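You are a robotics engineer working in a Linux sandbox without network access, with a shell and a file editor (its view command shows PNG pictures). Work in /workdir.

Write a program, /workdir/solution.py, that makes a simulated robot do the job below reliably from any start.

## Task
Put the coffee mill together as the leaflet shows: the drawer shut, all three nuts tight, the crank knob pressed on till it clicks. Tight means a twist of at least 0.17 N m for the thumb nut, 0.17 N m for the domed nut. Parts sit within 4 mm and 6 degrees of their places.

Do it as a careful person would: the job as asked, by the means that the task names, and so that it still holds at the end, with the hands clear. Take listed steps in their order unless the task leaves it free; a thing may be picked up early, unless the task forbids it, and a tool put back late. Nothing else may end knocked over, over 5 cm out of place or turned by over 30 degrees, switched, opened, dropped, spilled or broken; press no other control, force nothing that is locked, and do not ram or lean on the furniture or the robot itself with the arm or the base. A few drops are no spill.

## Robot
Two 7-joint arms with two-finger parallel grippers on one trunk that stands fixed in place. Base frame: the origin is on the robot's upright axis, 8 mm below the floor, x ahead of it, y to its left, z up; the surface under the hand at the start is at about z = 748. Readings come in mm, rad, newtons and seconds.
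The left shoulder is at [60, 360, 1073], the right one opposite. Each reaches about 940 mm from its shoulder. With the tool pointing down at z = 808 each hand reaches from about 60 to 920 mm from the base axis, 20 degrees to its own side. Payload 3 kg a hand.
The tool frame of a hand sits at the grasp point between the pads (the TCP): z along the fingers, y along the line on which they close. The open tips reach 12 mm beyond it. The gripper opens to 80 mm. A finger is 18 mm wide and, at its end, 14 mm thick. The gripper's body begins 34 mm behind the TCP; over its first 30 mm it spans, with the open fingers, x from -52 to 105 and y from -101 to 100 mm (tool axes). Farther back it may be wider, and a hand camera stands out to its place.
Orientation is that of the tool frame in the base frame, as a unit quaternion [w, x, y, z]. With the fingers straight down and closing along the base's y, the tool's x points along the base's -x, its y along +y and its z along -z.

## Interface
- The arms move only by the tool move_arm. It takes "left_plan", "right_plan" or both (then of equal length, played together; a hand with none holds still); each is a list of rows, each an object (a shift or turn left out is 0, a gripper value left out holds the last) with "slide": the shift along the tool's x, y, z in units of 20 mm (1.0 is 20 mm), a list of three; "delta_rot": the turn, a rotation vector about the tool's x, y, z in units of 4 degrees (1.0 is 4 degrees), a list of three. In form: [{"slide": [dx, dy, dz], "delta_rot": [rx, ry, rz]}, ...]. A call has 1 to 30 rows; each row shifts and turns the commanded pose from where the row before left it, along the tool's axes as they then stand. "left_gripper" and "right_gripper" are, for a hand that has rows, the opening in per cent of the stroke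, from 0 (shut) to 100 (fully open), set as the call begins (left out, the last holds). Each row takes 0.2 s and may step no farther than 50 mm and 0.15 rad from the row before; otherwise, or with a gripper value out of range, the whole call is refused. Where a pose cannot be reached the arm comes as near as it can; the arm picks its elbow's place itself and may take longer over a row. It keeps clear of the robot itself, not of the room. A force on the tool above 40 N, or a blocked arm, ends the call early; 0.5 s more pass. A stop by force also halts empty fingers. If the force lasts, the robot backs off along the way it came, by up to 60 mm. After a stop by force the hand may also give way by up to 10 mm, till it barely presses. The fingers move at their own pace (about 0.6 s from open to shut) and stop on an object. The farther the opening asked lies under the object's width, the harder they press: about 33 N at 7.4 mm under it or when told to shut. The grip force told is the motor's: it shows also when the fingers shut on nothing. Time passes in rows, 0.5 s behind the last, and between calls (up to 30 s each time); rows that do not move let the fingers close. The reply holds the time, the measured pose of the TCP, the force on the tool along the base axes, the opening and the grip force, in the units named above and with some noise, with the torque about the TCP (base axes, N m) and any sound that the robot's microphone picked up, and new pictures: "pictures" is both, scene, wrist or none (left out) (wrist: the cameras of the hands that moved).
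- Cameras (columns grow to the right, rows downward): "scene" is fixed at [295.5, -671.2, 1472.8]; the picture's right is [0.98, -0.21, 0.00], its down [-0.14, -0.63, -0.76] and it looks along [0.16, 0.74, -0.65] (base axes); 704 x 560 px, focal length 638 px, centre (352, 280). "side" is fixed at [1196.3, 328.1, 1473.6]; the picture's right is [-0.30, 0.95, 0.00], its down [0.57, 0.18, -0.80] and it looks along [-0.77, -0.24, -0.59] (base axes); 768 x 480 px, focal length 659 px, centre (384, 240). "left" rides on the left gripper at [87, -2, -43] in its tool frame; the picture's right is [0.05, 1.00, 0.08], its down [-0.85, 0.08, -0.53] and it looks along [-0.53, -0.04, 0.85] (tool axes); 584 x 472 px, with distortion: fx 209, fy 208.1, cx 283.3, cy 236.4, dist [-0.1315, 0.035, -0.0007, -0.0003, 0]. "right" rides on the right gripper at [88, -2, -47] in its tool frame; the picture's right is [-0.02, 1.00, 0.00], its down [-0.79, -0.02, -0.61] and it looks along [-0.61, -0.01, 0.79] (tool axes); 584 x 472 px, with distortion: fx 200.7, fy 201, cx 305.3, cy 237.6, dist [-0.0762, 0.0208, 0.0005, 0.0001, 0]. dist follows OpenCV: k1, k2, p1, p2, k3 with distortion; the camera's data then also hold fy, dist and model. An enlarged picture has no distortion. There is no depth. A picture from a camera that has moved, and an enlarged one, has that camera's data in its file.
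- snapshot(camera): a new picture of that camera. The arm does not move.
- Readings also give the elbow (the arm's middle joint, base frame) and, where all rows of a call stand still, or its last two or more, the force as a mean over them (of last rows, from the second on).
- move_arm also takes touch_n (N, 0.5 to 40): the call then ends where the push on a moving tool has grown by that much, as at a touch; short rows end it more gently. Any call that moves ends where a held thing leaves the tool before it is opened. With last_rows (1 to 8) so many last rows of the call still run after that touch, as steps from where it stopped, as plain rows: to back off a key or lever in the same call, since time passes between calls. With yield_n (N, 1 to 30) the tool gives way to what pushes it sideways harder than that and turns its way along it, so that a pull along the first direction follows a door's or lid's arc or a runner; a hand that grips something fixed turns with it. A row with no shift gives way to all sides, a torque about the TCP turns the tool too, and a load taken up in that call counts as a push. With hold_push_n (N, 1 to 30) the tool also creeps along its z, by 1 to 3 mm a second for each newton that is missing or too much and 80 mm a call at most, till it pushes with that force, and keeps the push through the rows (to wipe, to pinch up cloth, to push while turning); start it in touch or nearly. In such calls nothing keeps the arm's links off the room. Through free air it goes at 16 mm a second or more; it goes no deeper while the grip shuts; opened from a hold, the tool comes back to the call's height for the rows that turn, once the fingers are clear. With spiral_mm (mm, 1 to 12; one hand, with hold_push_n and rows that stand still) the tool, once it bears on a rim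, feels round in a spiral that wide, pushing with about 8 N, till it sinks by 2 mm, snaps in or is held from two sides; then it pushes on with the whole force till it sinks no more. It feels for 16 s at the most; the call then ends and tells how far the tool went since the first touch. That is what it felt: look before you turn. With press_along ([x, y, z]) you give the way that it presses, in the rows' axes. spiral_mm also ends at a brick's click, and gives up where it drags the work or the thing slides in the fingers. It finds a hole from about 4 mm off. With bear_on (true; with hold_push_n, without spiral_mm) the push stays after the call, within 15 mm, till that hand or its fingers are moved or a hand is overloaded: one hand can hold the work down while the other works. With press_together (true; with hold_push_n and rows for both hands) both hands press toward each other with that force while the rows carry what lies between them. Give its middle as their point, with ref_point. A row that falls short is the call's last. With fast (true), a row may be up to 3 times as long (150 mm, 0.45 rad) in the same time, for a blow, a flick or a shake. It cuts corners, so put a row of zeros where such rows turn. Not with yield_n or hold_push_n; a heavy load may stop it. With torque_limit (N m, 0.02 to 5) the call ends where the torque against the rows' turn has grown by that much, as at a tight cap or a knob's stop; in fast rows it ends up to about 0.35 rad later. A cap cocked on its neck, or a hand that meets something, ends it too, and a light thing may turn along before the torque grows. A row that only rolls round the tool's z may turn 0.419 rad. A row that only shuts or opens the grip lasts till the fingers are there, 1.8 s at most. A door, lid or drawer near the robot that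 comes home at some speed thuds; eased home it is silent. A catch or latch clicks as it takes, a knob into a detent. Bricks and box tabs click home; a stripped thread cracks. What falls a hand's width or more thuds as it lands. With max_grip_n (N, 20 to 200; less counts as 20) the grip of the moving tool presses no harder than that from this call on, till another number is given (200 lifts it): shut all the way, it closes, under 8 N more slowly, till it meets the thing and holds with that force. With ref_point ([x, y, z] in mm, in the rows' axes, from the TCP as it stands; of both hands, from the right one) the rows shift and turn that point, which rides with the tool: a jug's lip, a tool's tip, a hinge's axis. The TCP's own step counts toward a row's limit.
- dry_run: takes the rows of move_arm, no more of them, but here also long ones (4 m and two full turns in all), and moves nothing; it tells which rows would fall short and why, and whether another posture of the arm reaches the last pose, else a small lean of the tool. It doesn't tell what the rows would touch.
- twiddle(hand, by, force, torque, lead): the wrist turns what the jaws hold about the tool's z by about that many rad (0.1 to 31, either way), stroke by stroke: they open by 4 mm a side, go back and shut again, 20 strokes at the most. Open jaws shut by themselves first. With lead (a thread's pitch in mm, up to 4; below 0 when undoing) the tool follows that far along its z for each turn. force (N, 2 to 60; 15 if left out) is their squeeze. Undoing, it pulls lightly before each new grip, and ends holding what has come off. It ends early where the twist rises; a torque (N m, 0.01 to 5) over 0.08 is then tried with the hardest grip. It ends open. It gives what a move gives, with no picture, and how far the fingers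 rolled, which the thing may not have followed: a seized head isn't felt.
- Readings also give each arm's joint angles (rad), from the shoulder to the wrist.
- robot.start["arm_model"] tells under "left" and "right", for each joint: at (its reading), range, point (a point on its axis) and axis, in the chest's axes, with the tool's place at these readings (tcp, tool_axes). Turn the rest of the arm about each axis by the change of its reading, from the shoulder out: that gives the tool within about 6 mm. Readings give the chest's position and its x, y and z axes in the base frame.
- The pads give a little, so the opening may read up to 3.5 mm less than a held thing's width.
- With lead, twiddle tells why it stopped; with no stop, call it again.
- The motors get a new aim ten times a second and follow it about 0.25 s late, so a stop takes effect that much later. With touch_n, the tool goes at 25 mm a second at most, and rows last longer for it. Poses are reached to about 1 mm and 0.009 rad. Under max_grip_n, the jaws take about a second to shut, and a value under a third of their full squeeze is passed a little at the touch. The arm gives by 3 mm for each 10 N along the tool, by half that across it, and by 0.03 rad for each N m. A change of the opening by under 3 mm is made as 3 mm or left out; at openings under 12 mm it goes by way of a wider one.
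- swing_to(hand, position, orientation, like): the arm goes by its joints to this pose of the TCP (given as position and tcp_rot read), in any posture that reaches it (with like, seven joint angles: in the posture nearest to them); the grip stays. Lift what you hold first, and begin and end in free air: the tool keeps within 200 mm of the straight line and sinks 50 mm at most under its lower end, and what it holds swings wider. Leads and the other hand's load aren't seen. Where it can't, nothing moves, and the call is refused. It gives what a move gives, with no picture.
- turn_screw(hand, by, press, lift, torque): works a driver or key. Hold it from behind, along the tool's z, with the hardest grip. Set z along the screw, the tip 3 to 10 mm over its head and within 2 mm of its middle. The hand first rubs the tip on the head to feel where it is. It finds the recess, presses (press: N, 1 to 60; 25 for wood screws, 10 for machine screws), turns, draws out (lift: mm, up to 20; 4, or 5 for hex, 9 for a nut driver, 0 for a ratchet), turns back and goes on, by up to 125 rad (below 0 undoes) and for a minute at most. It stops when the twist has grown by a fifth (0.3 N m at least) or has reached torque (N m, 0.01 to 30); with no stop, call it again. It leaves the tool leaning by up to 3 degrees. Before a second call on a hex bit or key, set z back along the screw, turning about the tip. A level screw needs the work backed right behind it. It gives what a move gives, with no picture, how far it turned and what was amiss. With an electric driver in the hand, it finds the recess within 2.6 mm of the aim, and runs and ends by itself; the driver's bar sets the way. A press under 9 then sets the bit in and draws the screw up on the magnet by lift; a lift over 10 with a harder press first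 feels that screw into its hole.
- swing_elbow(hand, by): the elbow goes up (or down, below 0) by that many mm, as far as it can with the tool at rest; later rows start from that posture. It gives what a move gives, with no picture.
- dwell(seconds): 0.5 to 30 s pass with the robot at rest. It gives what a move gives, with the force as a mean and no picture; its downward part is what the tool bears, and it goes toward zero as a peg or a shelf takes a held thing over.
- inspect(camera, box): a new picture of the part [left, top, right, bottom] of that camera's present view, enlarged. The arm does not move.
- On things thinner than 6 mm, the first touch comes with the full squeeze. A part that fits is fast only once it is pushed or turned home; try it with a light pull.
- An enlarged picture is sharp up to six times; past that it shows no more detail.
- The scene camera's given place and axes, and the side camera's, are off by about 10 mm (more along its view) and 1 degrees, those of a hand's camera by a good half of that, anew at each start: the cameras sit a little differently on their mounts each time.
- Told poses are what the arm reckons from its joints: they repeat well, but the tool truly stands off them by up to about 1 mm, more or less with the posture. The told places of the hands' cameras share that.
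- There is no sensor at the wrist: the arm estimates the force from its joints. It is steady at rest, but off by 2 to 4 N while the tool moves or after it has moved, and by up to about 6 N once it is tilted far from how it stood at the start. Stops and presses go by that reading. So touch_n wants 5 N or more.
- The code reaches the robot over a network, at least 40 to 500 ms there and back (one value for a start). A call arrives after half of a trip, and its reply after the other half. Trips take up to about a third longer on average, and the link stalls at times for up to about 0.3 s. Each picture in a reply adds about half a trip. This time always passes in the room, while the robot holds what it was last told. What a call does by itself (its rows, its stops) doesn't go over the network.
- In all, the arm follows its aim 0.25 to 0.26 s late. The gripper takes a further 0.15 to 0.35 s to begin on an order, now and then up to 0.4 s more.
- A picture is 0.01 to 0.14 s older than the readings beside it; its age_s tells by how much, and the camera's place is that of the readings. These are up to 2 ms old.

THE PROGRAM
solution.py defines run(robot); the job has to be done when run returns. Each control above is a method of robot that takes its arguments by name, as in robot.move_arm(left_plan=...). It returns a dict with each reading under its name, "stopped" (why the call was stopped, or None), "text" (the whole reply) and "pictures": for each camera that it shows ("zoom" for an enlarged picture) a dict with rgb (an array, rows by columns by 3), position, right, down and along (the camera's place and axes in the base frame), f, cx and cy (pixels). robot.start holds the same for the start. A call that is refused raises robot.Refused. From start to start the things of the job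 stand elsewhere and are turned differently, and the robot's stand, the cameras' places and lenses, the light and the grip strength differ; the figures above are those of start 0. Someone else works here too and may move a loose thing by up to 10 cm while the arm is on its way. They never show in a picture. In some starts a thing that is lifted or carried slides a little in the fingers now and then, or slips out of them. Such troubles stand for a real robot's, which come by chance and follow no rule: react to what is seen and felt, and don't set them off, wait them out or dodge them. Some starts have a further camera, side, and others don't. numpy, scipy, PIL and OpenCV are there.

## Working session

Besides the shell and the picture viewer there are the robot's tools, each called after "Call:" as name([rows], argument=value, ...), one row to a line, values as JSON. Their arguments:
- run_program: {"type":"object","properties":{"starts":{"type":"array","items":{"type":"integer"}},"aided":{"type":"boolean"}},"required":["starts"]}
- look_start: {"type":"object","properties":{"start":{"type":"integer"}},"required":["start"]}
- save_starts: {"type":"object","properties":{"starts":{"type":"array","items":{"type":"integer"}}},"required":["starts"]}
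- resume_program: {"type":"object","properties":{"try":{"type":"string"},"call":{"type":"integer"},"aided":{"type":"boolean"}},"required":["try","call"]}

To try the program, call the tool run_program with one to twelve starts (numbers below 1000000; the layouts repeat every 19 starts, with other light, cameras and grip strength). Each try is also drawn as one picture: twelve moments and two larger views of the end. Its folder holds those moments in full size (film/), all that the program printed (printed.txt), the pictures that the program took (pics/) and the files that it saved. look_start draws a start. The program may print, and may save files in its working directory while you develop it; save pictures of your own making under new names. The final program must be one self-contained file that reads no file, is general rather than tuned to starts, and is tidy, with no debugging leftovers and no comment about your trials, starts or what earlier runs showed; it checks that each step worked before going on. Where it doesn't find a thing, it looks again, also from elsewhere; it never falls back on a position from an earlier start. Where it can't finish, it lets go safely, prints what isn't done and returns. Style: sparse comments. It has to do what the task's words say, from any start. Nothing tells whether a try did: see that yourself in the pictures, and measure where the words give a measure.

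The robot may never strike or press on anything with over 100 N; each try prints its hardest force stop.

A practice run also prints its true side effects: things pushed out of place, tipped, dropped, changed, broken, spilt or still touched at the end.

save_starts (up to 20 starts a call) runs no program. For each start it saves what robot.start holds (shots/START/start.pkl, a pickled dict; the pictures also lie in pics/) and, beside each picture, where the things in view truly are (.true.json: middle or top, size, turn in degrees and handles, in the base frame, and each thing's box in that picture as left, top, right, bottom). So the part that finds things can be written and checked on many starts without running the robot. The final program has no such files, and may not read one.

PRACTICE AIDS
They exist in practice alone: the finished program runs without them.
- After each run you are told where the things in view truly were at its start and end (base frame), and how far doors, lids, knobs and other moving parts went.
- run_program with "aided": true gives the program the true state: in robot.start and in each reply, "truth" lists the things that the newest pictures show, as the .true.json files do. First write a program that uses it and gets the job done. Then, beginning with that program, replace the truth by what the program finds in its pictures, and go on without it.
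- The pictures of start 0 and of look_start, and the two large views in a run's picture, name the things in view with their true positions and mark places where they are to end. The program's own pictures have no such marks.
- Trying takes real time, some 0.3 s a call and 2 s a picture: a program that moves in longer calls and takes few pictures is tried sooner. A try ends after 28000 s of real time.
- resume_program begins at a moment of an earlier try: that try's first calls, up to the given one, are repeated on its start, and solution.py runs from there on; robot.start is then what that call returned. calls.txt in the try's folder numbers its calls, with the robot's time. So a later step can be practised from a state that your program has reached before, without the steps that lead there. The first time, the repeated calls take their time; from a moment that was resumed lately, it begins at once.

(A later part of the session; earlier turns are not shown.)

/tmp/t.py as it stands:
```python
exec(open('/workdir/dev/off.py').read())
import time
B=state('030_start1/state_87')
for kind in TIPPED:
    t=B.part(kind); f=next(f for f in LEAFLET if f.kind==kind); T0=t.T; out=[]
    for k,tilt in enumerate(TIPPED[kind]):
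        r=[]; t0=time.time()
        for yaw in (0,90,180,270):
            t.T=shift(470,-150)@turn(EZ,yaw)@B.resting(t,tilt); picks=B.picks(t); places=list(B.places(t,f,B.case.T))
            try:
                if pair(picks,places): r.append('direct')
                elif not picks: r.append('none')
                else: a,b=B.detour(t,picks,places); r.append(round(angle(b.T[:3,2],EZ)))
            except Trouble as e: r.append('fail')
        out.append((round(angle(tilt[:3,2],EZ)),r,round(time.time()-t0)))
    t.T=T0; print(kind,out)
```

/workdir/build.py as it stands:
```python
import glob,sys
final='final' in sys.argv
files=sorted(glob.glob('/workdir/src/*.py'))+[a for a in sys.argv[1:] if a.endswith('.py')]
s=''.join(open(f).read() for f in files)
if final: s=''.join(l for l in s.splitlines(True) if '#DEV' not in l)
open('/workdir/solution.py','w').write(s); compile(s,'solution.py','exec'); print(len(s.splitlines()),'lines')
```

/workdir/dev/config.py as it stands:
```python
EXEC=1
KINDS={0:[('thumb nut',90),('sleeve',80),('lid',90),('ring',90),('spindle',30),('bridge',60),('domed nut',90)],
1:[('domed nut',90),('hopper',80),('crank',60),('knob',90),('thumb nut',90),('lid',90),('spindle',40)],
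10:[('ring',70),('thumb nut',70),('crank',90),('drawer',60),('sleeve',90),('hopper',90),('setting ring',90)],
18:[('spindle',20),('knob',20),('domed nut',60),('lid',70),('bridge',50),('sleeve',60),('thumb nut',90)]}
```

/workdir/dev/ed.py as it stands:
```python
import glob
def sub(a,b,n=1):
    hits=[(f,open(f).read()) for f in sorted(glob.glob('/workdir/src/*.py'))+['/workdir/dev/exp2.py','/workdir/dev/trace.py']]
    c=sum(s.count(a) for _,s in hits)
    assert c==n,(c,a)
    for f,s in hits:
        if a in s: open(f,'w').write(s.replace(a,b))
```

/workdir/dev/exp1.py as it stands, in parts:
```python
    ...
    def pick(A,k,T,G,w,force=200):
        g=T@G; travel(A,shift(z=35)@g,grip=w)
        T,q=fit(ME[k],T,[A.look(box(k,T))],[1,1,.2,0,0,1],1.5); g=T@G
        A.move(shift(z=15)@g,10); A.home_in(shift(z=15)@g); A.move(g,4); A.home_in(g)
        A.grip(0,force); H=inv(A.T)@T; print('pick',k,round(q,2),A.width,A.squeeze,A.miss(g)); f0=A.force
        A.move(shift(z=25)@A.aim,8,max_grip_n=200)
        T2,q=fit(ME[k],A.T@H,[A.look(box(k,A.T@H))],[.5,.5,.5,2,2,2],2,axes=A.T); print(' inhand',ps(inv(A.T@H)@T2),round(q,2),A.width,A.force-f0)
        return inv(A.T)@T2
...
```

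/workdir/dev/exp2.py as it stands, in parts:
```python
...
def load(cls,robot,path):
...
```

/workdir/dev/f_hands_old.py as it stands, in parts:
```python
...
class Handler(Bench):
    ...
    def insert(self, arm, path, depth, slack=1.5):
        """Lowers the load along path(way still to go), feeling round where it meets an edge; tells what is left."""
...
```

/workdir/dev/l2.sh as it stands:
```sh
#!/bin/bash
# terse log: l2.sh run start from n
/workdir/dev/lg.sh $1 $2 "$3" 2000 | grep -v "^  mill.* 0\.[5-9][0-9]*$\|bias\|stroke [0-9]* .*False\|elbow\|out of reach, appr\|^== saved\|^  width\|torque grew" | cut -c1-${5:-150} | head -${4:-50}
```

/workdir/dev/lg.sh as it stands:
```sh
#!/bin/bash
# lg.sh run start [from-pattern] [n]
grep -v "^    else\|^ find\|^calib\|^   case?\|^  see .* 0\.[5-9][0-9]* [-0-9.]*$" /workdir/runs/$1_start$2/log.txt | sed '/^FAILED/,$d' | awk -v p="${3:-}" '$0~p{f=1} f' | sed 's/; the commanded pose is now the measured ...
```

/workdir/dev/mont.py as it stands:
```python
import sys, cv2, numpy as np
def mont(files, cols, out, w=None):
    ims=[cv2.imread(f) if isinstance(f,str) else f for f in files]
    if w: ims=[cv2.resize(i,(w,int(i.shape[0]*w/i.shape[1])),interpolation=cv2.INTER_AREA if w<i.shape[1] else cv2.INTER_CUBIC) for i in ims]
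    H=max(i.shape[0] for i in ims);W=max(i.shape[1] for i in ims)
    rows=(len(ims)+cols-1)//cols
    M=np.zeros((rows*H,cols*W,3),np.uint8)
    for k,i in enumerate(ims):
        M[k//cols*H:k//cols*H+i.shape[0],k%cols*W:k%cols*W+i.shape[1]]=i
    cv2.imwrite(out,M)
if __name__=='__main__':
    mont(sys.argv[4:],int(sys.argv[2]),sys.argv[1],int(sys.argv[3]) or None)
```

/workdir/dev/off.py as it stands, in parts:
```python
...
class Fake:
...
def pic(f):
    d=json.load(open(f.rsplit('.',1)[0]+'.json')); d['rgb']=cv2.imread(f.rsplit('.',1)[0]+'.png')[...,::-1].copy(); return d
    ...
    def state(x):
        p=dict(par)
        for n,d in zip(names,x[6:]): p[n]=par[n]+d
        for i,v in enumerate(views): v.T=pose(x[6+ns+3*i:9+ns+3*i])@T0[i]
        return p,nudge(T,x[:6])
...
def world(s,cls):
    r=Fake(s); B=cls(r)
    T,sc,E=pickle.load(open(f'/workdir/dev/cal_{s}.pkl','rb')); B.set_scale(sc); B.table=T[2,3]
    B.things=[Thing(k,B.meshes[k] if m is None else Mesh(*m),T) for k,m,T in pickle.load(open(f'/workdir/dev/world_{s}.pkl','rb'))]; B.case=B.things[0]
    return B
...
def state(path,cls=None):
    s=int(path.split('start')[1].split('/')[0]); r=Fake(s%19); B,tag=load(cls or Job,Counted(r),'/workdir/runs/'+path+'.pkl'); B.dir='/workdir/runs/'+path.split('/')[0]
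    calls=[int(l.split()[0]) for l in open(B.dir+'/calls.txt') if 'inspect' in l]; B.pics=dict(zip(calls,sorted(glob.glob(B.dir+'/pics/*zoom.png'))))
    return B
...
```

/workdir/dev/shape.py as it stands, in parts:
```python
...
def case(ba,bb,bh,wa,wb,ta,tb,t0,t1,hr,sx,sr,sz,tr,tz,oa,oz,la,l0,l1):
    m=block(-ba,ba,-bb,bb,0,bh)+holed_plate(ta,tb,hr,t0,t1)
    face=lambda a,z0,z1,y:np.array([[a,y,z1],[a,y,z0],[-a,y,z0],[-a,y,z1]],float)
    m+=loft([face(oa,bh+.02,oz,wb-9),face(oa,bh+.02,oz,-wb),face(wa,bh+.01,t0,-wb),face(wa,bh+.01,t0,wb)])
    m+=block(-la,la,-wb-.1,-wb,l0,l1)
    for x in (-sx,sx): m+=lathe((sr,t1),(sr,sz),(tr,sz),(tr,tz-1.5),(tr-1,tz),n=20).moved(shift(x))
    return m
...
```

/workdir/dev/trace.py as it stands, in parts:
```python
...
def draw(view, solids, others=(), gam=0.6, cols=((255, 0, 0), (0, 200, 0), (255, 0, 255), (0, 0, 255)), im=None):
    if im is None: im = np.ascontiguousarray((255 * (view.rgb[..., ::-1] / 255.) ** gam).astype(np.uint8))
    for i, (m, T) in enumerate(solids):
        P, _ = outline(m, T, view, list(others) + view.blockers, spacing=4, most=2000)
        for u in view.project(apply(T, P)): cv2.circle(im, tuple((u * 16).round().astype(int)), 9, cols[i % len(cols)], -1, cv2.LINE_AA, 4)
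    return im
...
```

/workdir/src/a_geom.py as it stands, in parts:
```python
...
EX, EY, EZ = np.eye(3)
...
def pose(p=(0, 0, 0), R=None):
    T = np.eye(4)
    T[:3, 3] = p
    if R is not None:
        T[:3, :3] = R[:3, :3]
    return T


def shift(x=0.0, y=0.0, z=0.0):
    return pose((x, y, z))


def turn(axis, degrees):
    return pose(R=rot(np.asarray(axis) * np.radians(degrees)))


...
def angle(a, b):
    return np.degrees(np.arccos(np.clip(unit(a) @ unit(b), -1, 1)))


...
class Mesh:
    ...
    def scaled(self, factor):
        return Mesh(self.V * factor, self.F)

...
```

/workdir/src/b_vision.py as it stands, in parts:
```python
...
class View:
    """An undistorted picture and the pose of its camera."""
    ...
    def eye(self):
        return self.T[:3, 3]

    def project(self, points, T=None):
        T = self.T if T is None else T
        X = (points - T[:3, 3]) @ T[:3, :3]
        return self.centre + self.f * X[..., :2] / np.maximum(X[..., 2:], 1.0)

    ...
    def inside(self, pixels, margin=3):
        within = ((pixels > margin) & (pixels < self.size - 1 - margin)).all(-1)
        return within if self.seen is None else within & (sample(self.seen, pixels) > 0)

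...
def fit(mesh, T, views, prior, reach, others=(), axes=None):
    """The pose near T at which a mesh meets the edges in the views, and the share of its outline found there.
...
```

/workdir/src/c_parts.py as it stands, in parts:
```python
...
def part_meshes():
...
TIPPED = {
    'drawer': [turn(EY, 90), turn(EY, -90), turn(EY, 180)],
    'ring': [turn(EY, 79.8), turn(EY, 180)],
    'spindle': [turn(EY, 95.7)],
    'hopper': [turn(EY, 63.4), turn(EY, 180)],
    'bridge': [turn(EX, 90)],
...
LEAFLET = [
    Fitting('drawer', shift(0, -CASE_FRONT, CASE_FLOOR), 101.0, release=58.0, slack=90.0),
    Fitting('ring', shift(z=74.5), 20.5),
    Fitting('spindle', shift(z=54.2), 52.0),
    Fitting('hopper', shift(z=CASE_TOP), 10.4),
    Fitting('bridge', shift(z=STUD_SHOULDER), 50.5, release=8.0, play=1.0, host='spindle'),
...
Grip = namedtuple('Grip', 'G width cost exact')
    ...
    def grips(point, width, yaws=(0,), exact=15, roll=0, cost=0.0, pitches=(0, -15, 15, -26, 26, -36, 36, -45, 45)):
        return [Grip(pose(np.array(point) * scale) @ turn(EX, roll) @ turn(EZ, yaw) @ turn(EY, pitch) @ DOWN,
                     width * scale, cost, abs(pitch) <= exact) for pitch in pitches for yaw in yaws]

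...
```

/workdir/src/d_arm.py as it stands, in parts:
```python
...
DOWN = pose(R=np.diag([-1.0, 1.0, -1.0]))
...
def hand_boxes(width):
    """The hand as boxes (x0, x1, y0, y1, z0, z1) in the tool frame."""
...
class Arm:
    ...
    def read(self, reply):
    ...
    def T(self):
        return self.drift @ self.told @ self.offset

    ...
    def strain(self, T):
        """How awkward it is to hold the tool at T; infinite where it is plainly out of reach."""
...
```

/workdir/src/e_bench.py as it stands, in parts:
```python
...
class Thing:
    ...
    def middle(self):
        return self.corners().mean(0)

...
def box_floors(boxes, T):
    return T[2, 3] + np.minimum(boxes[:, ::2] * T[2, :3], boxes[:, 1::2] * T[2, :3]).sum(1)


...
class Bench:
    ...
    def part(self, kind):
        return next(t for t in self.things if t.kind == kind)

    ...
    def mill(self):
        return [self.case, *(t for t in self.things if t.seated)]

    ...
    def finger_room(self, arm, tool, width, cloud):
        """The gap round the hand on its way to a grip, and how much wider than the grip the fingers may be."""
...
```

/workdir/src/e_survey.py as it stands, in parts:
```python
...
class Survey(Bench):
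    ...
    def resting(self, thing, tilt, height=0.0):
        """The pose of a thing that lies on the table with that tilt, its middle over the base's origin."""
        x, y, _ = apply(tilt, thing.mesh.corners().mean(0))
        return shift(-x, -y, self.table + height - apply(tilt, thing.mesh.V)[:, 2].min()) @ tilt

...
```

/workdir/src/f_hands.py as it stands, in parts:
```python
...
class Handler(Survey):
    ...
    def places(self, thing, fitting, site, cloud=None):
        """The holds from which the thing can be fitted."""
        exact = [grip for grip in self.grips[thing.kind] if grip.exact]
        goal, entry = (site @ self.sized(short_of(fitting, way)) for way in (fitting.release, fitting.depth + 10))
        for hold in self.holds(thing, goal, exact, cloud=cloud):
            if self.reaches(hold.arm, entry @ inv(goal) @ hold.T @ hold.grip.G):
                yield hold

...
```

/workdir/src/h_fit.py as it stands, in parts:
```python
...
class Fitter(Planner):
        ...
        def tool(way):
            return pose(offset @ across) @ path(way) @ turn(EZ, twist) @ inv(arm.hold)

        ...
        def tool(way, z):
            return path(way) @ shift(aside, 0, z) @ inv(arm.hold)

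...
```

```bash
cd /workdir && cat > /tmp/t2.py <<'E'
exec(open('/workdir/dev/off.py').read())
for path in ('030_start1/state_173',sorted(glob.glob('/workdir/runs/030_start8/state_2*'))[0][14:-4]):
  B=state(path); print(B.scale,[t.kind for t in B.mill()])
  t=B.part('spindle'); t.seated=False; f=LEAFLET[2]; keep=B.grips['spindle']
  for x,z,p in ((-7.3,96,-52.5),(-7.3,100,-52.5),(-7.6,96,-51),(-7,90,-52.5)):
    g=Grip(pose(np.array([x,0,z])*B.scale)@turn(EY,p)@DOWN,9.2,0,True); B.grips['spindle']=[g]
    t.T=shift(560,-120)@turn(EZ,90)@B.resting(t,TIPPED['spindle'][0]); a=B.arms[1]; T=t.T@g.G
    print(x,z,p,B.finger_room(a,T,9,np.zeros((0,3))),(box_floors(hand_boxes(16),T)-B.table).round(1)[[0,1,13]],[(h.arm.side,round(h.cost,1)) for h in B.places(t,f,B.case.T)])
E
python3 /tmp/t2.py
```

```text
0.9698264441724472 ['case', 'drawer', 'ring']
-7.3 96 -52.5 (np.float64(7.831364169840981), 14.0) [1.4 0.9 3.8] []
-7.3 100 -52.5 (np.float64(7.446072490921097), 14.0) [1.  0.5 3.4] [('left', np.float64(8.5)), ('right', np.float64(8.3))]
-7.6 96 -51 (np.float64(6.467861368912509), 14.0) [1.8 1.2 2.5] [('left', np.float64(10.4)), ('right', np.float64(8.9))]
-7 90 -52.5 (np.float64(8.11979232666988), 14.0) [1.6 1.2 4.1] []
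1.0132837355615758 ['case', 'drawer', 'ring']
-7.3 96 -52.5 (np.float64(8.452846993418916), 14.0) [2.  1.5 4.5] [('left', np.float64(7.9)), ('right', np.float64(11.9))]
-7.3 100 -52.5 (np.float64(8.050290645277869), 14.0) [1.6 1.1 4.1] [('left', np.float64(7.9)), ('right', np.float64(10.9))]
-7.6 96 -51 (np.float64(7.102316918446149), 14.0) [2.4 1.9 3.1] [('left', np.float64(7.7)), ('right', np.float64(11.1))]
-7 90 -52.5 (np.float64(8.754199428124139), 14.0) [2.3 1.8 4.8] [('left', np.float64(7.9))]
```

```bash
cd /workdir && cat > /tmp/e.py <<'E'
import sys; sys.path.insert(0,'/workdir/dev')
from ed import sub
sub("grips((-6.5, 0, 96), 9.2","grips((-7.6, 0, 96), 9.2")
sub('''        lying = thing.kind in ('knob', 'spindle') and all(angle(-h.grip.G[:3, 2], EZ) > 38 for h in picks)
''','''        lying = thing.kind in ('knob', 'spindle') and all(slant(h.grip) > 38 for h in picks)
        places = [h for h in places if not lying or slant(h.grip) > 38]
''')
sub("max(angle(-pick.grip.G[:3, 2], EZ) - lean, 0)","max(slant(pick.grip) - lean, 0)")
sub('''def pinches(kind, scale):
''','''def slant(grip):
    return angle(-grip.G[:3, 2], EZ)


def pinches(kind, scale):
''')
sub('''            tools = [P @ grip.G for P in poses]
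''','''            tools = np.array(poses) @ grip.G
            downward = np.flatnonzero((tools[:, 2, 2] < -0.6) & (np.abs(tools[:, 2, 1]) < 0.7))
''')
sub("sorted((arm.strain(tool) + 6 * abs(tool[2, 1]), k) for k, tool in enumerate(tools))","sorted((arm.strain(tools[k]) + 6 * abs(tools[k, 2, 1]), k) for k in downward)")
E
python3 /tmp/e.py; sed -i 's/for kind in TIPPED:/for kind in ("spindle","thumb nut"):/' /tmp/t.py; python3 /tmp/t.py;  python3 build.py dev/trace.py dev/exp2.py
```

```text
spindle [(96, ['direct', 96, 'direct', 96], 1)]
thumb nut [(90, [20, 25, 20, 25], 58), (180, [110, 110, 110, 110], 28)]
2287 lines
```

Call:
run_program(starts=[0,1,10,18], aided=true)

```text
start 0: the program ran to its end; ended at 231 s after 126 calls; force stops 0; side effects: none; picture: runs/031_start0/film.png
truly, at the start (base frame, mm): mill case middle [518.0, 129.0, 829.0], turned -87.0 degrees; grounds drawer middle [349.0, 480.0, 771.0], turned 56.0 degrees; burr ring middle [494.0, 494.0, 764.0], turned -21.0 degrees; burr spindle middle [474.0, 357.0, 818.0], turned 75.0 degrees; bean hopper middle [331.0, 234.0, 771.0], turned -78.0 degrees; bridge bar middle [586.0, -109.0, 765.0], turned -116.0 degrees; half lid middle [371.0, -138.0, 760.0], turned -104.0 degrees; half lid middle [730.0, -178.0, 760.0], turned -74.0 degrees; spacer sleeve middle [336.0, -11.0, 754.0], turned 142.0 degrees; setting ring middle [647.0, 134.0, 752.0], turned -1.0 degrees; crank arm middle [301.0, 41.0, 760.0], turned -98.0 degrees; thumb nut middle [667.0, 73.0, 754.0], turned 68.0 degrees; thumb nut middle [616.0, -193.0, 754.0], turned 39.0 degrees; domed nut middle [665.0, -218.0, 757.0], turned 74.0 degrees; crank knob middle [476.0, -273.0, 762.0], turned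 -137.0 degrees; parts rest middle [563.0, -98.0, 754.0], turned -116.0 degrees
truly, at the end (base frame, mm): mill case middle [518.0, 129.0, 829.0], turned -87.0 degrees; grounds drawer middle [349.0, 480.0, 771.0], turned 56.0 degrees; burr ring middle [494.0, 494.0, 764.0], turned -21.0 degrees; burr spindle middle [474.0, 357.0, 818.0], turned 75.0 degrees; bean hopper middle [331.0, 234.0, 771.0], turned -78.0 degrees; bridge bar middle [586.0, -109.0, 765.0], turned -116.0 degrees; half lid middle [371.0, -138.0, 760.0], turned -104.0 degrees; half lid middle [730.0, -178.0, 760.0], turned -74.0 degrees; spacer sleeve middle [336.0, -11.0, 754.0], turned 142.0 degrees; setting ring middle [647.0, 134.0, 752.0], turned -1.0 degrees; crank arm middle [301.0, 41.0, 760.0], turned -98.0 degrees; thumb nut middle [726.0, 103.0, 754.0], turned 22.0 degrees; thumb nut middle [616.0, -193.0, 754.0], turned 39.0 degrees; domed nut middle [665.0, -218.0, 757.0], turned 74.0 degrees; crank knob middle [476.0, -273.0, 762.0], turned -137.0 degrees; parts rest middle [563.0, -98.0, 754.0], turned -116.0 degrees

start 1: the program ran to its end; ended at 204 s after 140 calls; force stops 0; side effects: none; picture: runs/031_start1/film.png
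truly, at the start (base frame, mm): mill case middle [610.0, 125.0, 822.0], turned -95.0 degrees; grounds drawer middle [584.0, 478.0, 766.0], turned -170.0 degrees; burr ring middle [789.0, 188.0, 759.0], turned -124.0 degrees; burr spindle middle [560.0, 317.0, 811.0], turned 86.0 degrees; bean hopper middle [445.0, 126.0, 766.0], turned -29.0 degrees; bridge bar middle [718.0, -79.0, 760.0], turned -87.0 degrees; half lid middle [542.0, -227.0, 755.0], turned 30.0 degrees; half lid middle [477.0, -8.0, 755.0], turned 3.0 degrees; spacer sleeve middle [771.0, 118.0, 749.0], turned -163.0 degrees; setting ring middle [461.0, -62.0, 747.0], turned 29.0 degrees; crank arm middle [779.0, -23.0, 755.0], turned -57.0 degrees; thumb nut middle [565.0, -37.0, 749.0], turned 109.0 degrees; thumb nut middle [426.0, 237.0, 749.0], turned 125.0 degrees; domed nut middle [716.0, -251.0, 752.0], turned -141.0 degrees; crank knob middle [457.0, -261.0, 757.0], turned -90.0 degrees; parts rest middle [692.0, -81.0, 750.0], turned -87.0 degrees
truly, at the end (base frame, mm): mill case middle [610.0, 125.0, 822.0], turned -95.0 degrees; grounds drawer middle [584.0, 478.0, 766.0], turned -170.0 degrees; burr ring middle [789.0, 188.0, 759.0], turned -124.0 degrees; burr spindle middle [560.0, 317.0, 811.0], turned 86.0 degrees; bean hopper middle [445.0, 126.0, 766.0], turned -29.0 degrees; bridge bar middle [718.0, -79.0, 760.0], turned -87.0 degrees; half lid middle [542.0, -227.0, 755.0], turned 30.0 degrees; half lid middle [477.0, -8.0, 755.0], turned 3.0 degrees; spacer sleeve middle [771.0, 118.0, 749.0], turned -163.0 degrees; setting ring middle [461.0, -62.0, 747.0], turned 29.0 degrees; crank arm middle [779.0, -23.0, 755.0], turned -57.0 degrees; thumb nut middle [565.0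, -37.0, 749.0], turned 109.0 degrees; thumb nut middle [426.0, 237.0, 749.0], turned 125.0 degrees; domed nut middle [666.0, -327.0, 753.0], turned -60.0 degrees; crank knob middle [457.0, -261.0, 757.0], turned -90.0 degrees; parts rest middle [692.0, -81.0, 750.0], turned -87.0 degrees

start 10: the program ran to its end; ended at 860 s after 696 calls; force stops 0; side effects: none; picture: runs/031_start10/film.png
truly, at the start (base frame, mm): mill case middle [568.0, 283.0, 824.0], turned -94.0 degrees; grounds drawer middle [410.0, 182.0, 764.0], turned -78.0 degrees; burr ring middle [732.0, 356.0, 756.0], turned -127.0 degrees; burr spindle middle [690.0, 601.0, 812.0], turned -71.0 degrees; bean hopper middle [423.0, 573.0, 764.0], turned -100.0 degrees; bridge bar middle [650.0, 42.0, 757.0], turned -83.0 degrees; half lid middle [518.0, -74.0, 752.0], turned 65.0 degrees; half lid middle [767.0, 89.0, 752.0], turned -111.0 degrees; spacer sleeve middle [693.0, 236.0, 746.0], turned 91.0 degrees; setting ring middle [861.0, -14.0, 743.0], turned 35.0 degrees; crank arm middle [750.0, -80.0, 752.0], turned -59.0 degrees; thumb nut middle [614.0, 142.0, 746.0], turned -48.0 degrees; thumb nut middle [799.0, -143.0, 746.0], turned 3.0 degrees; domed nut middle [632.0, -103.0, 749.0], turned 154.0 degrees; crank knob middle [419.0, 44.0, 754.0], turned 147.0 degrees; spindle holder middle [595.0, 479.0, 751.0], turned -130.0 degrees
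truly, at the end (base frame, mm): mill case middle [568.0, 283.0, 824.0], turned -94.0 degrees; grounds drawer middle [410.0, 182.0, 764.0], turned -78.0 degrees; burr ring middle [732.0, 356.0, 756.0], turned -127.0 degrees; burr spindle middle [690.0, 601.0, 812.0], turned -71.0 degrees; bean hopper middle [423.0, 573.0, 764.0], turned -100.0 degrees; bridge bar middle [650.0, 42.0, 757.0], turned -83.0 degrees; half lid middle [518.0, -74.0, 752.0], turned 65.0 degrees; half lid middle [767.0, 89.0, 752.0], turned -111.0 degrees; spacer sleeve middle [693.0, 236.0, 746.0], turned 91.0 degrees; setting ring middle [861.0, -14.0, 743.0], turned 35.0 degrees; crank arm middle [750.0, -80.0, 752.0], turned -59.0 degrees; thumb nut middle [614.0, 142.0, 746.0], turned -48.0 degrees; thumb nut middle [799.0, -143.0, 746.0], turned 3.0 degrees; domed nut middle [632.0, -103.0, 749.0], turned 154.0 degrees; crank knob middle [419.0, 44.0, 754.0], turned 147.0 degrees

start 18: the program ran to its end; ended at 150 s after 90 calls; force stops 0; side effects: none; picture: runs/031_start18/film.png
truly, at the start (base frame, mm): mill case middle [558.0, -43.0, 823.0], turned -99.0 degrees; grounds drawer middle [521.0, 179.0, 767.0], turned -8.0 degrees; burr ring middle [682.0, 195.0, 760.0], turned -99.0 degrees; burr spindle middle [787.0, 26.0, 812.0], turned -91.0 degrees; bean hopper middle [646.0, 347.0, 767.0], turned 69.0 degrees; bridge bar middle [586.0, -279.0, 761.0], turned -129.0 degrees; half lid middle [388.0, -25.0, 755.0], turned 16.0 degrees; half lid middle [472.0, -422.0, 755.0], turned -76.0 degrees; spacer sleeve middle [346.0, -296.0, 750.0], turned 128.0 degrees; setting ring middle [713.0, -62.0, 747.0], turned -38.0 degrees; crank arm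 middle [697.0, -172.0, 756.0], turned 170.0 degrees; thumb nut middle [348.0, -180.0, 750.0], turned -75.0 degrees; thumb nut middle [401.0, 113.0, 750.0], turned -111.0 degrees; domed nut middle [682.0, -348.0, 753.0], turned -43.0 degrees; crank knob middle [332.0, -130.0, 757.0], turned 171.0 degrees; parts rest middle [566.0, -263.0, 750.0], turned -129.0 degrees
truly, at the end (base frame, mm): mill case middle [558.0, -43.0, 823.0], turned -99.0 degrees; grounds drawer middle [521.0, 179.0, 767.0], turned -8.0 degrees; burr ring middle [682.0, 195.0, 760.0], turned -99.0 degrees; burr spindle middle [726.0, 117.0, 757.0], turned 130.0 degrees; bean hopper middle [646.0, 347.0, 767.0], turned 69.0 degrees; bridge bar middle [586.0, -279.0, 761.0], turned -129.0 degrees; half lid middle [388.0, -25.0, 755.0], turned 16.0 degrees; half lid middle [472.0, -422.0, 755.0], turned -76.0 degrees; spacer sleeve middle [346.0, -296.0, 750.0], turned 128.0 degrees; setting ring middle [713.0, -62.0, 747.0], turned -38.0 degrees; crank arm middle [697.0, -172.0, 756.0], turned 170.0 degrees; thumb nut middle [348.0, -180.0, 750.0], turned -75.0 degrees; thumb nut middle [401.0, 113.0, 750.0], turned -111.0 degrees; domed nut middle [682.0, -348.0, 753.0], turned -43.0 degrees; crank knob middle [332.0, -130.0, 757.0], turned 171.0 degrees; spindle holder middle [720.0, 60.0, 755.0], turned -112.0 degrees
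```

```bash
cd /workdir && for s in 0 1 18; do echo == $s; dev/l2.sh 031 $s "####" 26 170; done; echo == 10; grep -v "^   case" runs/031_start10/log.txt | head -34 | cut -c1-150
```

```text
== 0
####  thumb nut t=133 n=72
take thumb nut left 6.9 lean 36 open 14 t=133 n=72
  > 158.4 left heard: thud
thrown
## lies thumb nut [688.5  38.66 856.37] yaw -136.6 tilt 83.1 T: d[ -25.09  28.62 -103.13] yaw 156 tilt 0
carry thumb nut to [444.  -68.  747.92] yaw -105.0 tilt 0.0
  inhand [-0.02 -0.11  0.03] yaw 0.1 tilt 0.4 0.02 51.6 vs grip [-0.02 -0.69 -0.4 ] yaw 0.2 tilt 0.4
the thumb nut has slipped; trying again
!! TROUBLE t=174 n=91 fetch>carry>check_hold
carry thumb nut to [444.  -68.  747.92] yaw -105.0 tilt 0.0
  inhand [-0.  -0.01 -0.02] yaw 0.0 tilt 0.2 0.02 51.6 vs grip [-0.19 -0.58 -0.46] yaw 0.3 tilt 0.6
the thumb nut has slipped; trying again
!! TROUBLE t=182 n=96 recover>put_aside>carry>check_hold
carry thumb nut to [444.  -68.  747.92] yaw -105.0 tilt 0.0
  inhand [ 0.04  0.  -0.02] yaw 0.0 tilt 0.1 0.01 51.6 vs grip [-0.21 -0.56 -0.48] yaw 0.4 tilt 0.6
the thumb nut has slipped; trying again
!! TROUBLE t=190 n=101 recover>put_aside>carry>check_hold
carry thumb nut to [444.  -68.  747.92] yaw -105.0 tilt 0.0
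  inhand [-0.09 -0.07 -0.03] yaw 0.1 tilt 0.1 0.02 51.6 vs grip [-0.07 -0.64 -0.36] yaw 0.3 tilt 0.4
the thumb nut has slipped; trying again
!! TROUBLE t=198 n=106 recover>put_aside>carry>check_hold
carry thumb nut to [444.  -68.  747.92] yaw -105.0 tilt 0.0
  inhand [-0.01 -0.04 -0.02] yaw 0.0 tilt 0.5 0.02 51.6 vs grip [-0.05 -0.6  -0.36] yaw 0.3 tilt 0.4
the thumb nut has slipped; trying again
!! TROUBLE t=206 n=111 recover>put_aside>carry>check_hold
carry thumb nut to [444.  -68.  747.92] yaw -105.0 tilt 0.0
== 1
####  domed nut t=100 n=69
take domed nut right 5.5 lean 36 open 14 t=100 n=69
  see domed nut [ 716.48 -250.37  742.59] yaw 105.1 tilt 0.0 -0.17 0.0
the domed nut is not where it was
take domed nut right 5.9 lean 36 open 14 t=122 n=86
  > 143.8 right heard: thud
thrown
## lies domed nut [ 714.19 -210.72  850.22] yaw 84.0 tilt 83.3 T: d[ 86.81  -3.28 -99.27] yaw -51 tilt 0
carry domed nut to [ 576.  -128.  742.74] yaw 90.0 tilt 0.0
  inhand [ 0.25 -0.16  0.05] yaw 0.3 tilt 1.7 0.02 49.4 vs grip [-0.65 -0.08  0.31] yaw -0.7 tilt 1.7
the domed nut has slipped; trying again
!! TROUBLE t=155 n=105 fetch>carry>check_hold
carry domed nut to [ 576.  -128.  742.74] yaw 90.0 tilt 0.0
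  inhand [ 0.09 -0.05  0.04] yaw 0.1 tilt 1.1 0.02 49.4 vs grip [-0.41  0.06  0.49] yaw -0.5 tilt 1.1
the domed nut has slipped; trying again
!! TROUBLE t=162 n=110 recover>put_aside>carry>check_hold
carry domed nut to [ 576.  -128.  742.74] yaw 90.0 tilt 0.0
  inhand [-0.35 -0.05  0.02] yaw 0.0 tilt 0.7 0.02 49.4 vs grip [0.31 0.08 1.05] yaw -0.4 tilt 0.8
the domed nut has slipped; trying again
!! TROUBLE t=168 n=115 recover>put_aside>carry>check_hold
carry domed nut to [ 576.  -128.  742.74] yaw 90.0 tilt 0.0
  inhand [-0.11  0.01  0.02] yaw -0.1 tilt 0.1 0.02 49.4 vs grip [-0.03  0.16  0.79] yaw -0.3 tilt 0.3
the domed nut has slipped; trying again
!! TROUBLE t=175 n=120 recover>put_aside>carry>check_hold
carry domed nut to [ 576.  -128.  742.74] yaw 90.0 tilt 0.0
  inhand [-0.06  0.06 -0.  ] yaw -0.1 tilt 0.6 0.02 49.4 vs grip [-0.2  0.22  0.7 ] yaw -0.3 tilt 0.6
== 18
####  spindle t=113 n=68
take spindle left 3.9 lean 15 open 14 t=113 n=68
thrown
## lies spindle [782.46 179.12 799.73] yaw -58.5 tilt 19.9 T: d[  19.71 -135.18  -52.47] yaw 8 tilt 0
  inhand [-0.08 -0.  -0.19] yaw -0.4 tilt 0.7 0.12 38.4 vs grip [ 0.41 -0.71  0.24] yaw 0.3 tilt 0.8
## GAVE UP spindle t=142 n=85 Traceback (most recent call last):
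  File "<string>", line 25, in <module>
  File "solution.py", line 1502, in check_hold
  raise Trouble(f'the {thing.kind} has slipped', thing)
<run_path>.Trouble: the spindle has slipped

carry spindle to [744.  268.  743.53] yaw -60.0 tilt 0.0
  inhand [-0.14 -0.27 -0.16] yaw -2.0 tilt 3.2 0.18 38.4 vs grip [ 5.46 -2.05 -0.96] yaw 2.0 tilt 3.2
## stuck the spindle has slipped
== 10
   > 13.2 right right hand out of reach, approached as far as the arm can: row 1
  elbow right -128 -77 [ 0.09 -0.48  0.49  2.29  0.23  1.29  0.46] (np.float64(0.6952928775516537), np.float64(0.11459152082900122))
calib 4.64908737624065 [ 5.01  1.78  5.27  0.19 -0.06  0.19  0.18  0.16  0.    0.    0.  ] [-1.81  2.52  6.4   0.33 -0.03 -0.68 -0.18 -0.16 -0.    0. 
calib 4.6776983143049975 [ 6.18  2.26  4.64  0.21 -0.38  0.5   0.59 -0.05  0.61  0.1   0.21] [-1.14  3.37  4.44  0.3  -0.24 -0.3  -0.59  0.05 -0.61 -0
leaflet 0.57 [937.74 264.95 875.08]
 find drawer [([373.0, 175.0], 0.61), ([476.0, 196.0], 0.46), ([378.0, 187.0], 0.36)]
 find hopper []
 find bridge [([650.0, 41.0], 0.66)]
 find rest [([619.0, 41.0], 0.52)]
 find crank [([727.0, -43.0], 0.6)]
 find lid [([546.0, -87.0], 0.64), ([736.0, 101.0], 0.57)]
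 find lid [([736.0, 101.0], 0.57)]
 find ring [([732.0, 355.0], 0.63)]
 find holder [([596.0, 478.0], 0.61), ([419.0, 564.0], 0.4)]
 find spindle [([691.0, 600.0], 0.64)]
 find setting ring [([860.0, -15.0], 0.58)]
 find knob [([402.0, 56.0], 0.68), ([473.0, 224.0], 0.34), ([430.0, 39.0], 0.33)]
 find sleeve [([692.0, 235.0], 0.56), ([437.0, 45.0], 0.33)]
 find domed nut [([632.0, -103.0], 0.55), ([799.0, -145.0], 0.47), ([613.0, 142.0], 0.44)]
  see domed nut [ 632.4  -102.53  740.39] yaw -0.9 tilt 0.0 0.62 -0.36
 find thumb nut [([614.0, 142.0], 0.67), ([800.0, -145.0], 0.63)]
 find thumb nut [([800.0, -145.0], 0.63)]
 find hopper []
 find hopper []
the hopper is nowhere to be seen; trying again
!! TROUBLE t=137 n=113 survey>find_parts>find_anywhere
   > 155.6 right right hand out of reach, approached as far as the arm can: row 1
  elbow right -160 -62 [ 0.2  -0.46  0.39  2.29  0.18  1.28  0.5 ] (np.float64(1.2375987448320565), np.float64(0.25623408857393887))
   > 165.3 left left hand out of reach, approached as far as the arm can: row 1
  elbow left -138 -88 [-0.14 -0.81 -0.3   2.57 -0.22  1.37 -0.3 ] (np.float64(0.6841545316260705), np.float64(0.0))
calib 4.713570985936613 [ 5.46  2.21  4.36  0.16 -0.13  0.24  0.2   0.26  0.    0.    0.  ] [-2.03  3.19  5.32  0.37 -0.01 -0.63 -0.21 -0.26 -0.    0.
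calib 4.7208560671018995 [ 6.18  2.27  4.4   0.17 -0.35  0.53  0.54  0.06  0.35  0.12  0.23] [-1.56  3.43  4.58  0.35 -0.17 -0.31 -0.54 -0.06 -0.35 -0
leaflet 0.57 [937.98 265.19 875.43]
 find drawer [([374.0, 175.0], 0.61), ([476.0, 196.0], 0.47), ([378.0, 189.0], 0.35)]
```

```bash
cd /workdir && cat > /tmp/t.py <<'E'
exec(open('/workdir/dev/off.py').read())
fs=sorted(glob.glob('/workdir/runs/031_start10/pics/*zoom.png'))[:90]; m=part_meshes()['hopper'].scaled(1.047); T=shift(423,573,739.5); ims=[]
for f in fs:
    v=View(pic(f))
    if v.inside(v.project(T[:3,3]),40): ims.append(np.ascontiguousarray(draw(v,[(m,T)])[::-1,::-1])); print(f[-14:],fit(m,T,[v],[8,8,1,0,0,0],12)[1])
mont(ims[:3],3,'/workdir/v/a.png',420)
E
python3 /tmp/t.py
```

```text
Traceback (most recent call last):
  File "/tmp/t.py", line 6, in <module>
    mont(ims[:3],3,'/workdir/v/a.png',420)
    ~~~~^^^^^^^^^^^^^^^^^^^^^^^^^^^^^^^^^^
  File "/workdir/dev/mont.py", line 5, in mont
    H=max(i.shape[0] for i in ims);W=max(i.shape[1] for i in ims)
ValueError: max() iterable argument is empty
```

View /workdir/v/a.png

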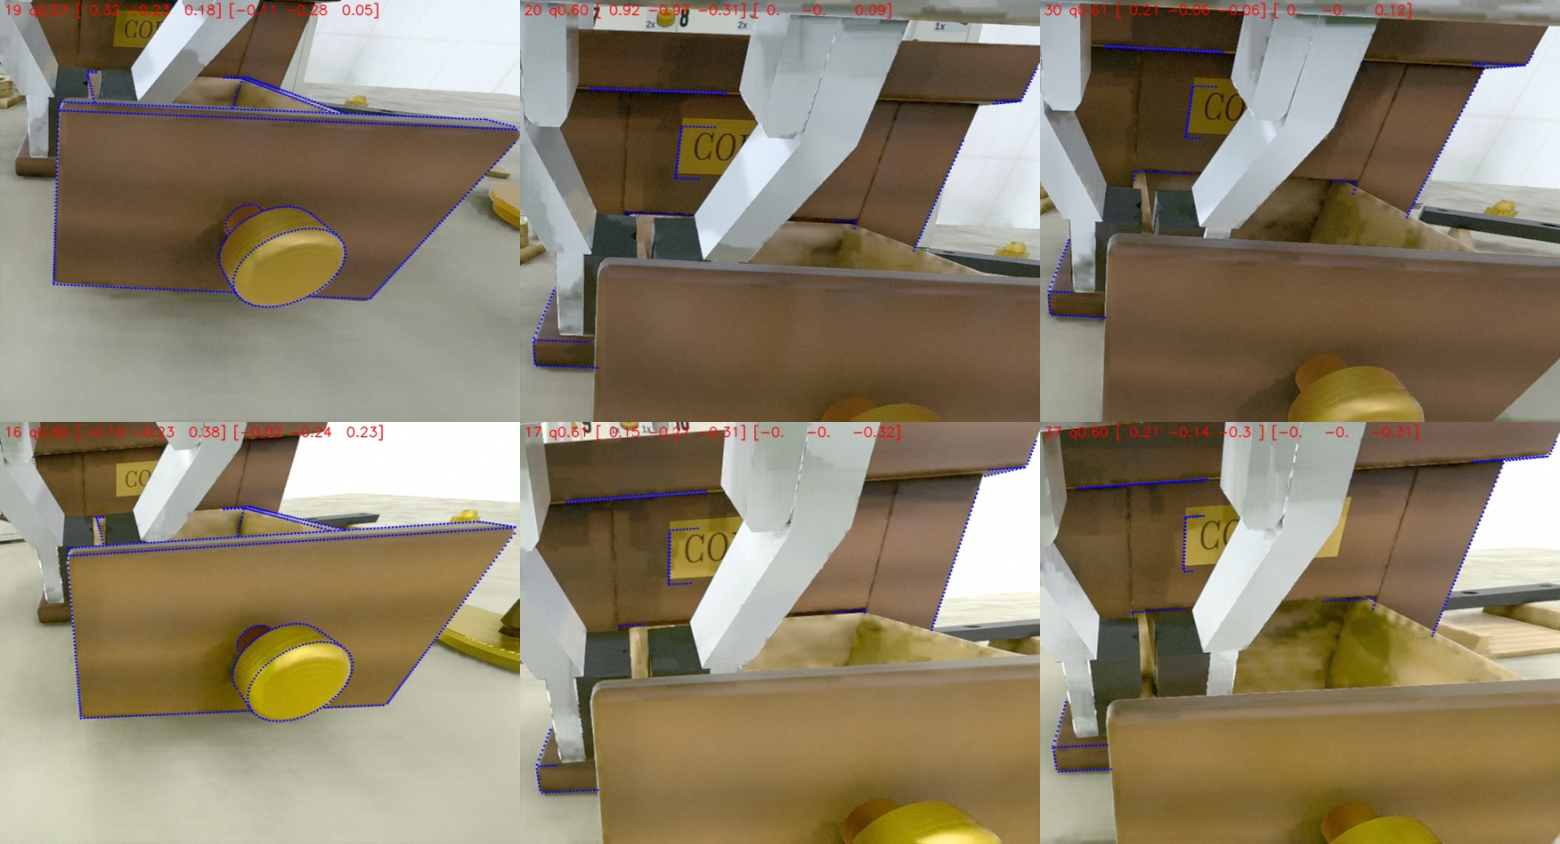

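```bash
cd /workdir && rm -f v/a.png; ls runs/031_start10/pics | wc -l; ls runs/031_start10/pics | head -4; ls runs/031_start10/pics | tail -2; ls runs/031_start10 runs/031_start10/film | head -30 | tr '\n' ' '; ls runs/030_start10/pics | wc -l; df -h /workdir | tail -1; du -sh runs; cat runs/031_start10/printed.txt | head
```

```text
984
000_left.json
000_left.png
000_right.json
000_right.png
739_zoom.json
739_zoom.png
runs/031_start10: calls.txt film film.png log.txt pics printed.txt solution.py  runs/031_start10/film: 00_0s.png 01_27s.png 02_57s.png 03_113s.png 04_141s.png 05_181s.png 06_254s.png 07_315s.png 08_425s.png 09_551s.png 10_707s.png 11_860s.png 544
/dev/vda        252G  3.9G   78G   5% /
2.2G	runs
```

```bash
cd /workdir && cat > /tmp/t.py <<'E'
exec(open('/workdir/dev/off.py').read())
fs=sorted(glob.glob('/workdir/runs/031_start10/pics/*zoom.png'))[:90]; m=part_meshes()['hopper'].scaled(1.047); T=shift(423,573,739.5); ims=[]
for f in fs:
    v=View(pic(f))
    if v.inside(v.project(T[:3,3]),-100): ims.append(np.ascontiguousarray(draw(v,[(m,T)])[::-1,::-1])); print(f[-14:],v.eye,fit(m,T,[v],[8,8,1,0,0,0],12)[1])
print({tuple(View(pic(f)).eye.round()) for f in fs[:18]})
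mont(ims[:3],3,'/workdir/v/a.png',360)
E
python3 /tmp/t.py; python3 - <<'E'
import pickle
for s in range(0,20):
    d=pickle.load(open(f'/workdir/shots/{s}/start.pkl','rb')); print(s,round((d['left_position'][1]+d['right_position'][1])/2+20),end='; ')
E
```

```text
s/007_zoom.png [ 302.6  223.6 1193.1] 0.630654366039562
s/035_zoom.png [ 419.5  105.  1073.7] 0.0
s/038_zoom.png [ 531.1  103.9 1072.6] 0.5056186097053789
s/044_zoom.png [ 419.5  104.4 1198.3] 0.635149596154484
s/046_zoom.png [ 419.6  104.4 1198.4] 0.6358078590634946
s/055_zoom.png [ 512.5  193.4 1070.5] 0.6103517420640636
s/060_zoom.png [ 460.5  293.8 1194.1] 0.7259140736856848
s/082_zoom.png [ 326.9  223.4 1173.8] 0.0
s/137_zoom.png [ 301.7  223.  1191.5] 0.615101059597454
{(np.float64(302.0), np.float64(-417.0), np.float64(1197.0)), (np.float64(302.0), np.float64(-98.0), np.float64(1196.0)), (np.float64(303.0), np.float64(224.0), np.float64(1193.0)), (np.float64(302.0), np.float64(-98.0), np.float64(1197.0)), (np.float64(302.0), np.float64(224.0), np.float64(1193.0))}
0 98; 1 90; 2 287; 3 224; 4 173; 5 37; 6 100; 7 -6; 8 -27; 9 -74; 10 169; 11 27; 12 138; 13 200; 14 21; 15 150; 16 154; 17 18; 18 18; 19 107; 
```

View /workdir/v/a.png

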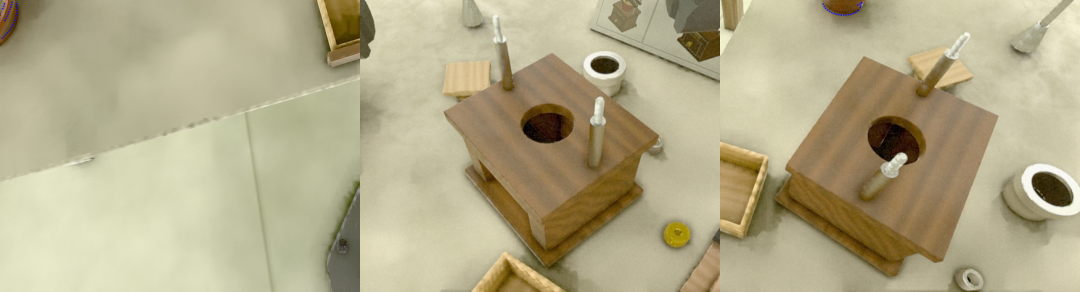

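```bash
cd /workdir && cat > /tmp/t.py <<'E'
exec(open('/workdir/dev/off.py').read())
for s in range(19):
    B=world(s,Job); P=np.array([t.middle for t in B.things if t.kind!='leaflet']); L=[t.middle[1] for t in B.things if t.kind=='leaflet']
    print(s,round(B.middle),round(P[:,1].mean()),round(B.case.middle[1]),P[:,1].min().round(),P[:,1].max().round(),P[:,0].min().round(),P[:,0].max().round(),end=' | ')
E
python3 /tmp/t.py
```

```text
0 98 59 129 -273.0 493.0 299.0 728.0 | 1 90 53 125 -262.0 477.0 426.0 789.0 | 2 287 196 279 -191.0 632.0 303.0 619.0 | 3 224 222 325 -157.0 669.0 272.0 730.0 | 4 173 195 318 -195.0 615.0 321.0 749.0 | 5 37 26 62 -374.0 502.0 389.0 765.0 | 6 100 35 102 -322.0 490.0 403.0 848.0 | 7 -6 -23 67 -355.0 384.0 341.0 731.0 | 8 -27 -80 66 -392.0 285.0 388.0 892.0 | 9 -74 -82 -15 -446.0 339.0 328.0 741.0 | 10 169 153 308 -139.0 601.0 419.0 802.0 | 11 27 13 128 -341.0 442.0 451.0 808.0 | 12 138 90 185 -182.0 531.0 318.0 724.0 | 13 200 220 345 -191.0 627.0 366.0 803.0 | 14 21 -11 105 -334.0 365.0 380.0 878.0 | 15 150 124 180 -189.0 471.0 349.0 736.0 | 16 154 124 183 -212.0 494.0 404.0 787.0 | 17 18 8 63 -331.0 473.0 316.0 767.0 | 18 18 -77 -43 -423.0 348.0 334.0 789.0 | 
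```

```bash
cd /workdir && cat > /tmp/e.py <<'E'
import sys; sys.path.insert(0,'/workdir/dev')
from ed import sub
sub('''        self.middle = np.mean([arm.T[1, 3] for arm in self.arms]) + 20
        self.table, self.things = 742.0, []
''','''        self.table, self.middle, self.things = 742.0, 110.0, []
''')
sub("for y in self.middle + np.array([-320, 0, 320]) * np.copysign(1, self.middle):","for y in self.middle + np.array([-350, 0, 350]):")
sub('''        self.things = [self.case]
''','''        self.things, self.middle = [self.case], T[1, 3] - 50
''')
sub("        return self.width > max(self.grip.width - 5, 0.4 * self.grip.width)","        return max(self.grip.width - 5, 0.4 * self.grip.width) < self.width < self.grip.width + 10")
E
python3 /tmp/e.py; python3 build.py dev/trace.py dev/exp2.py
```

```text
2286 lines
```

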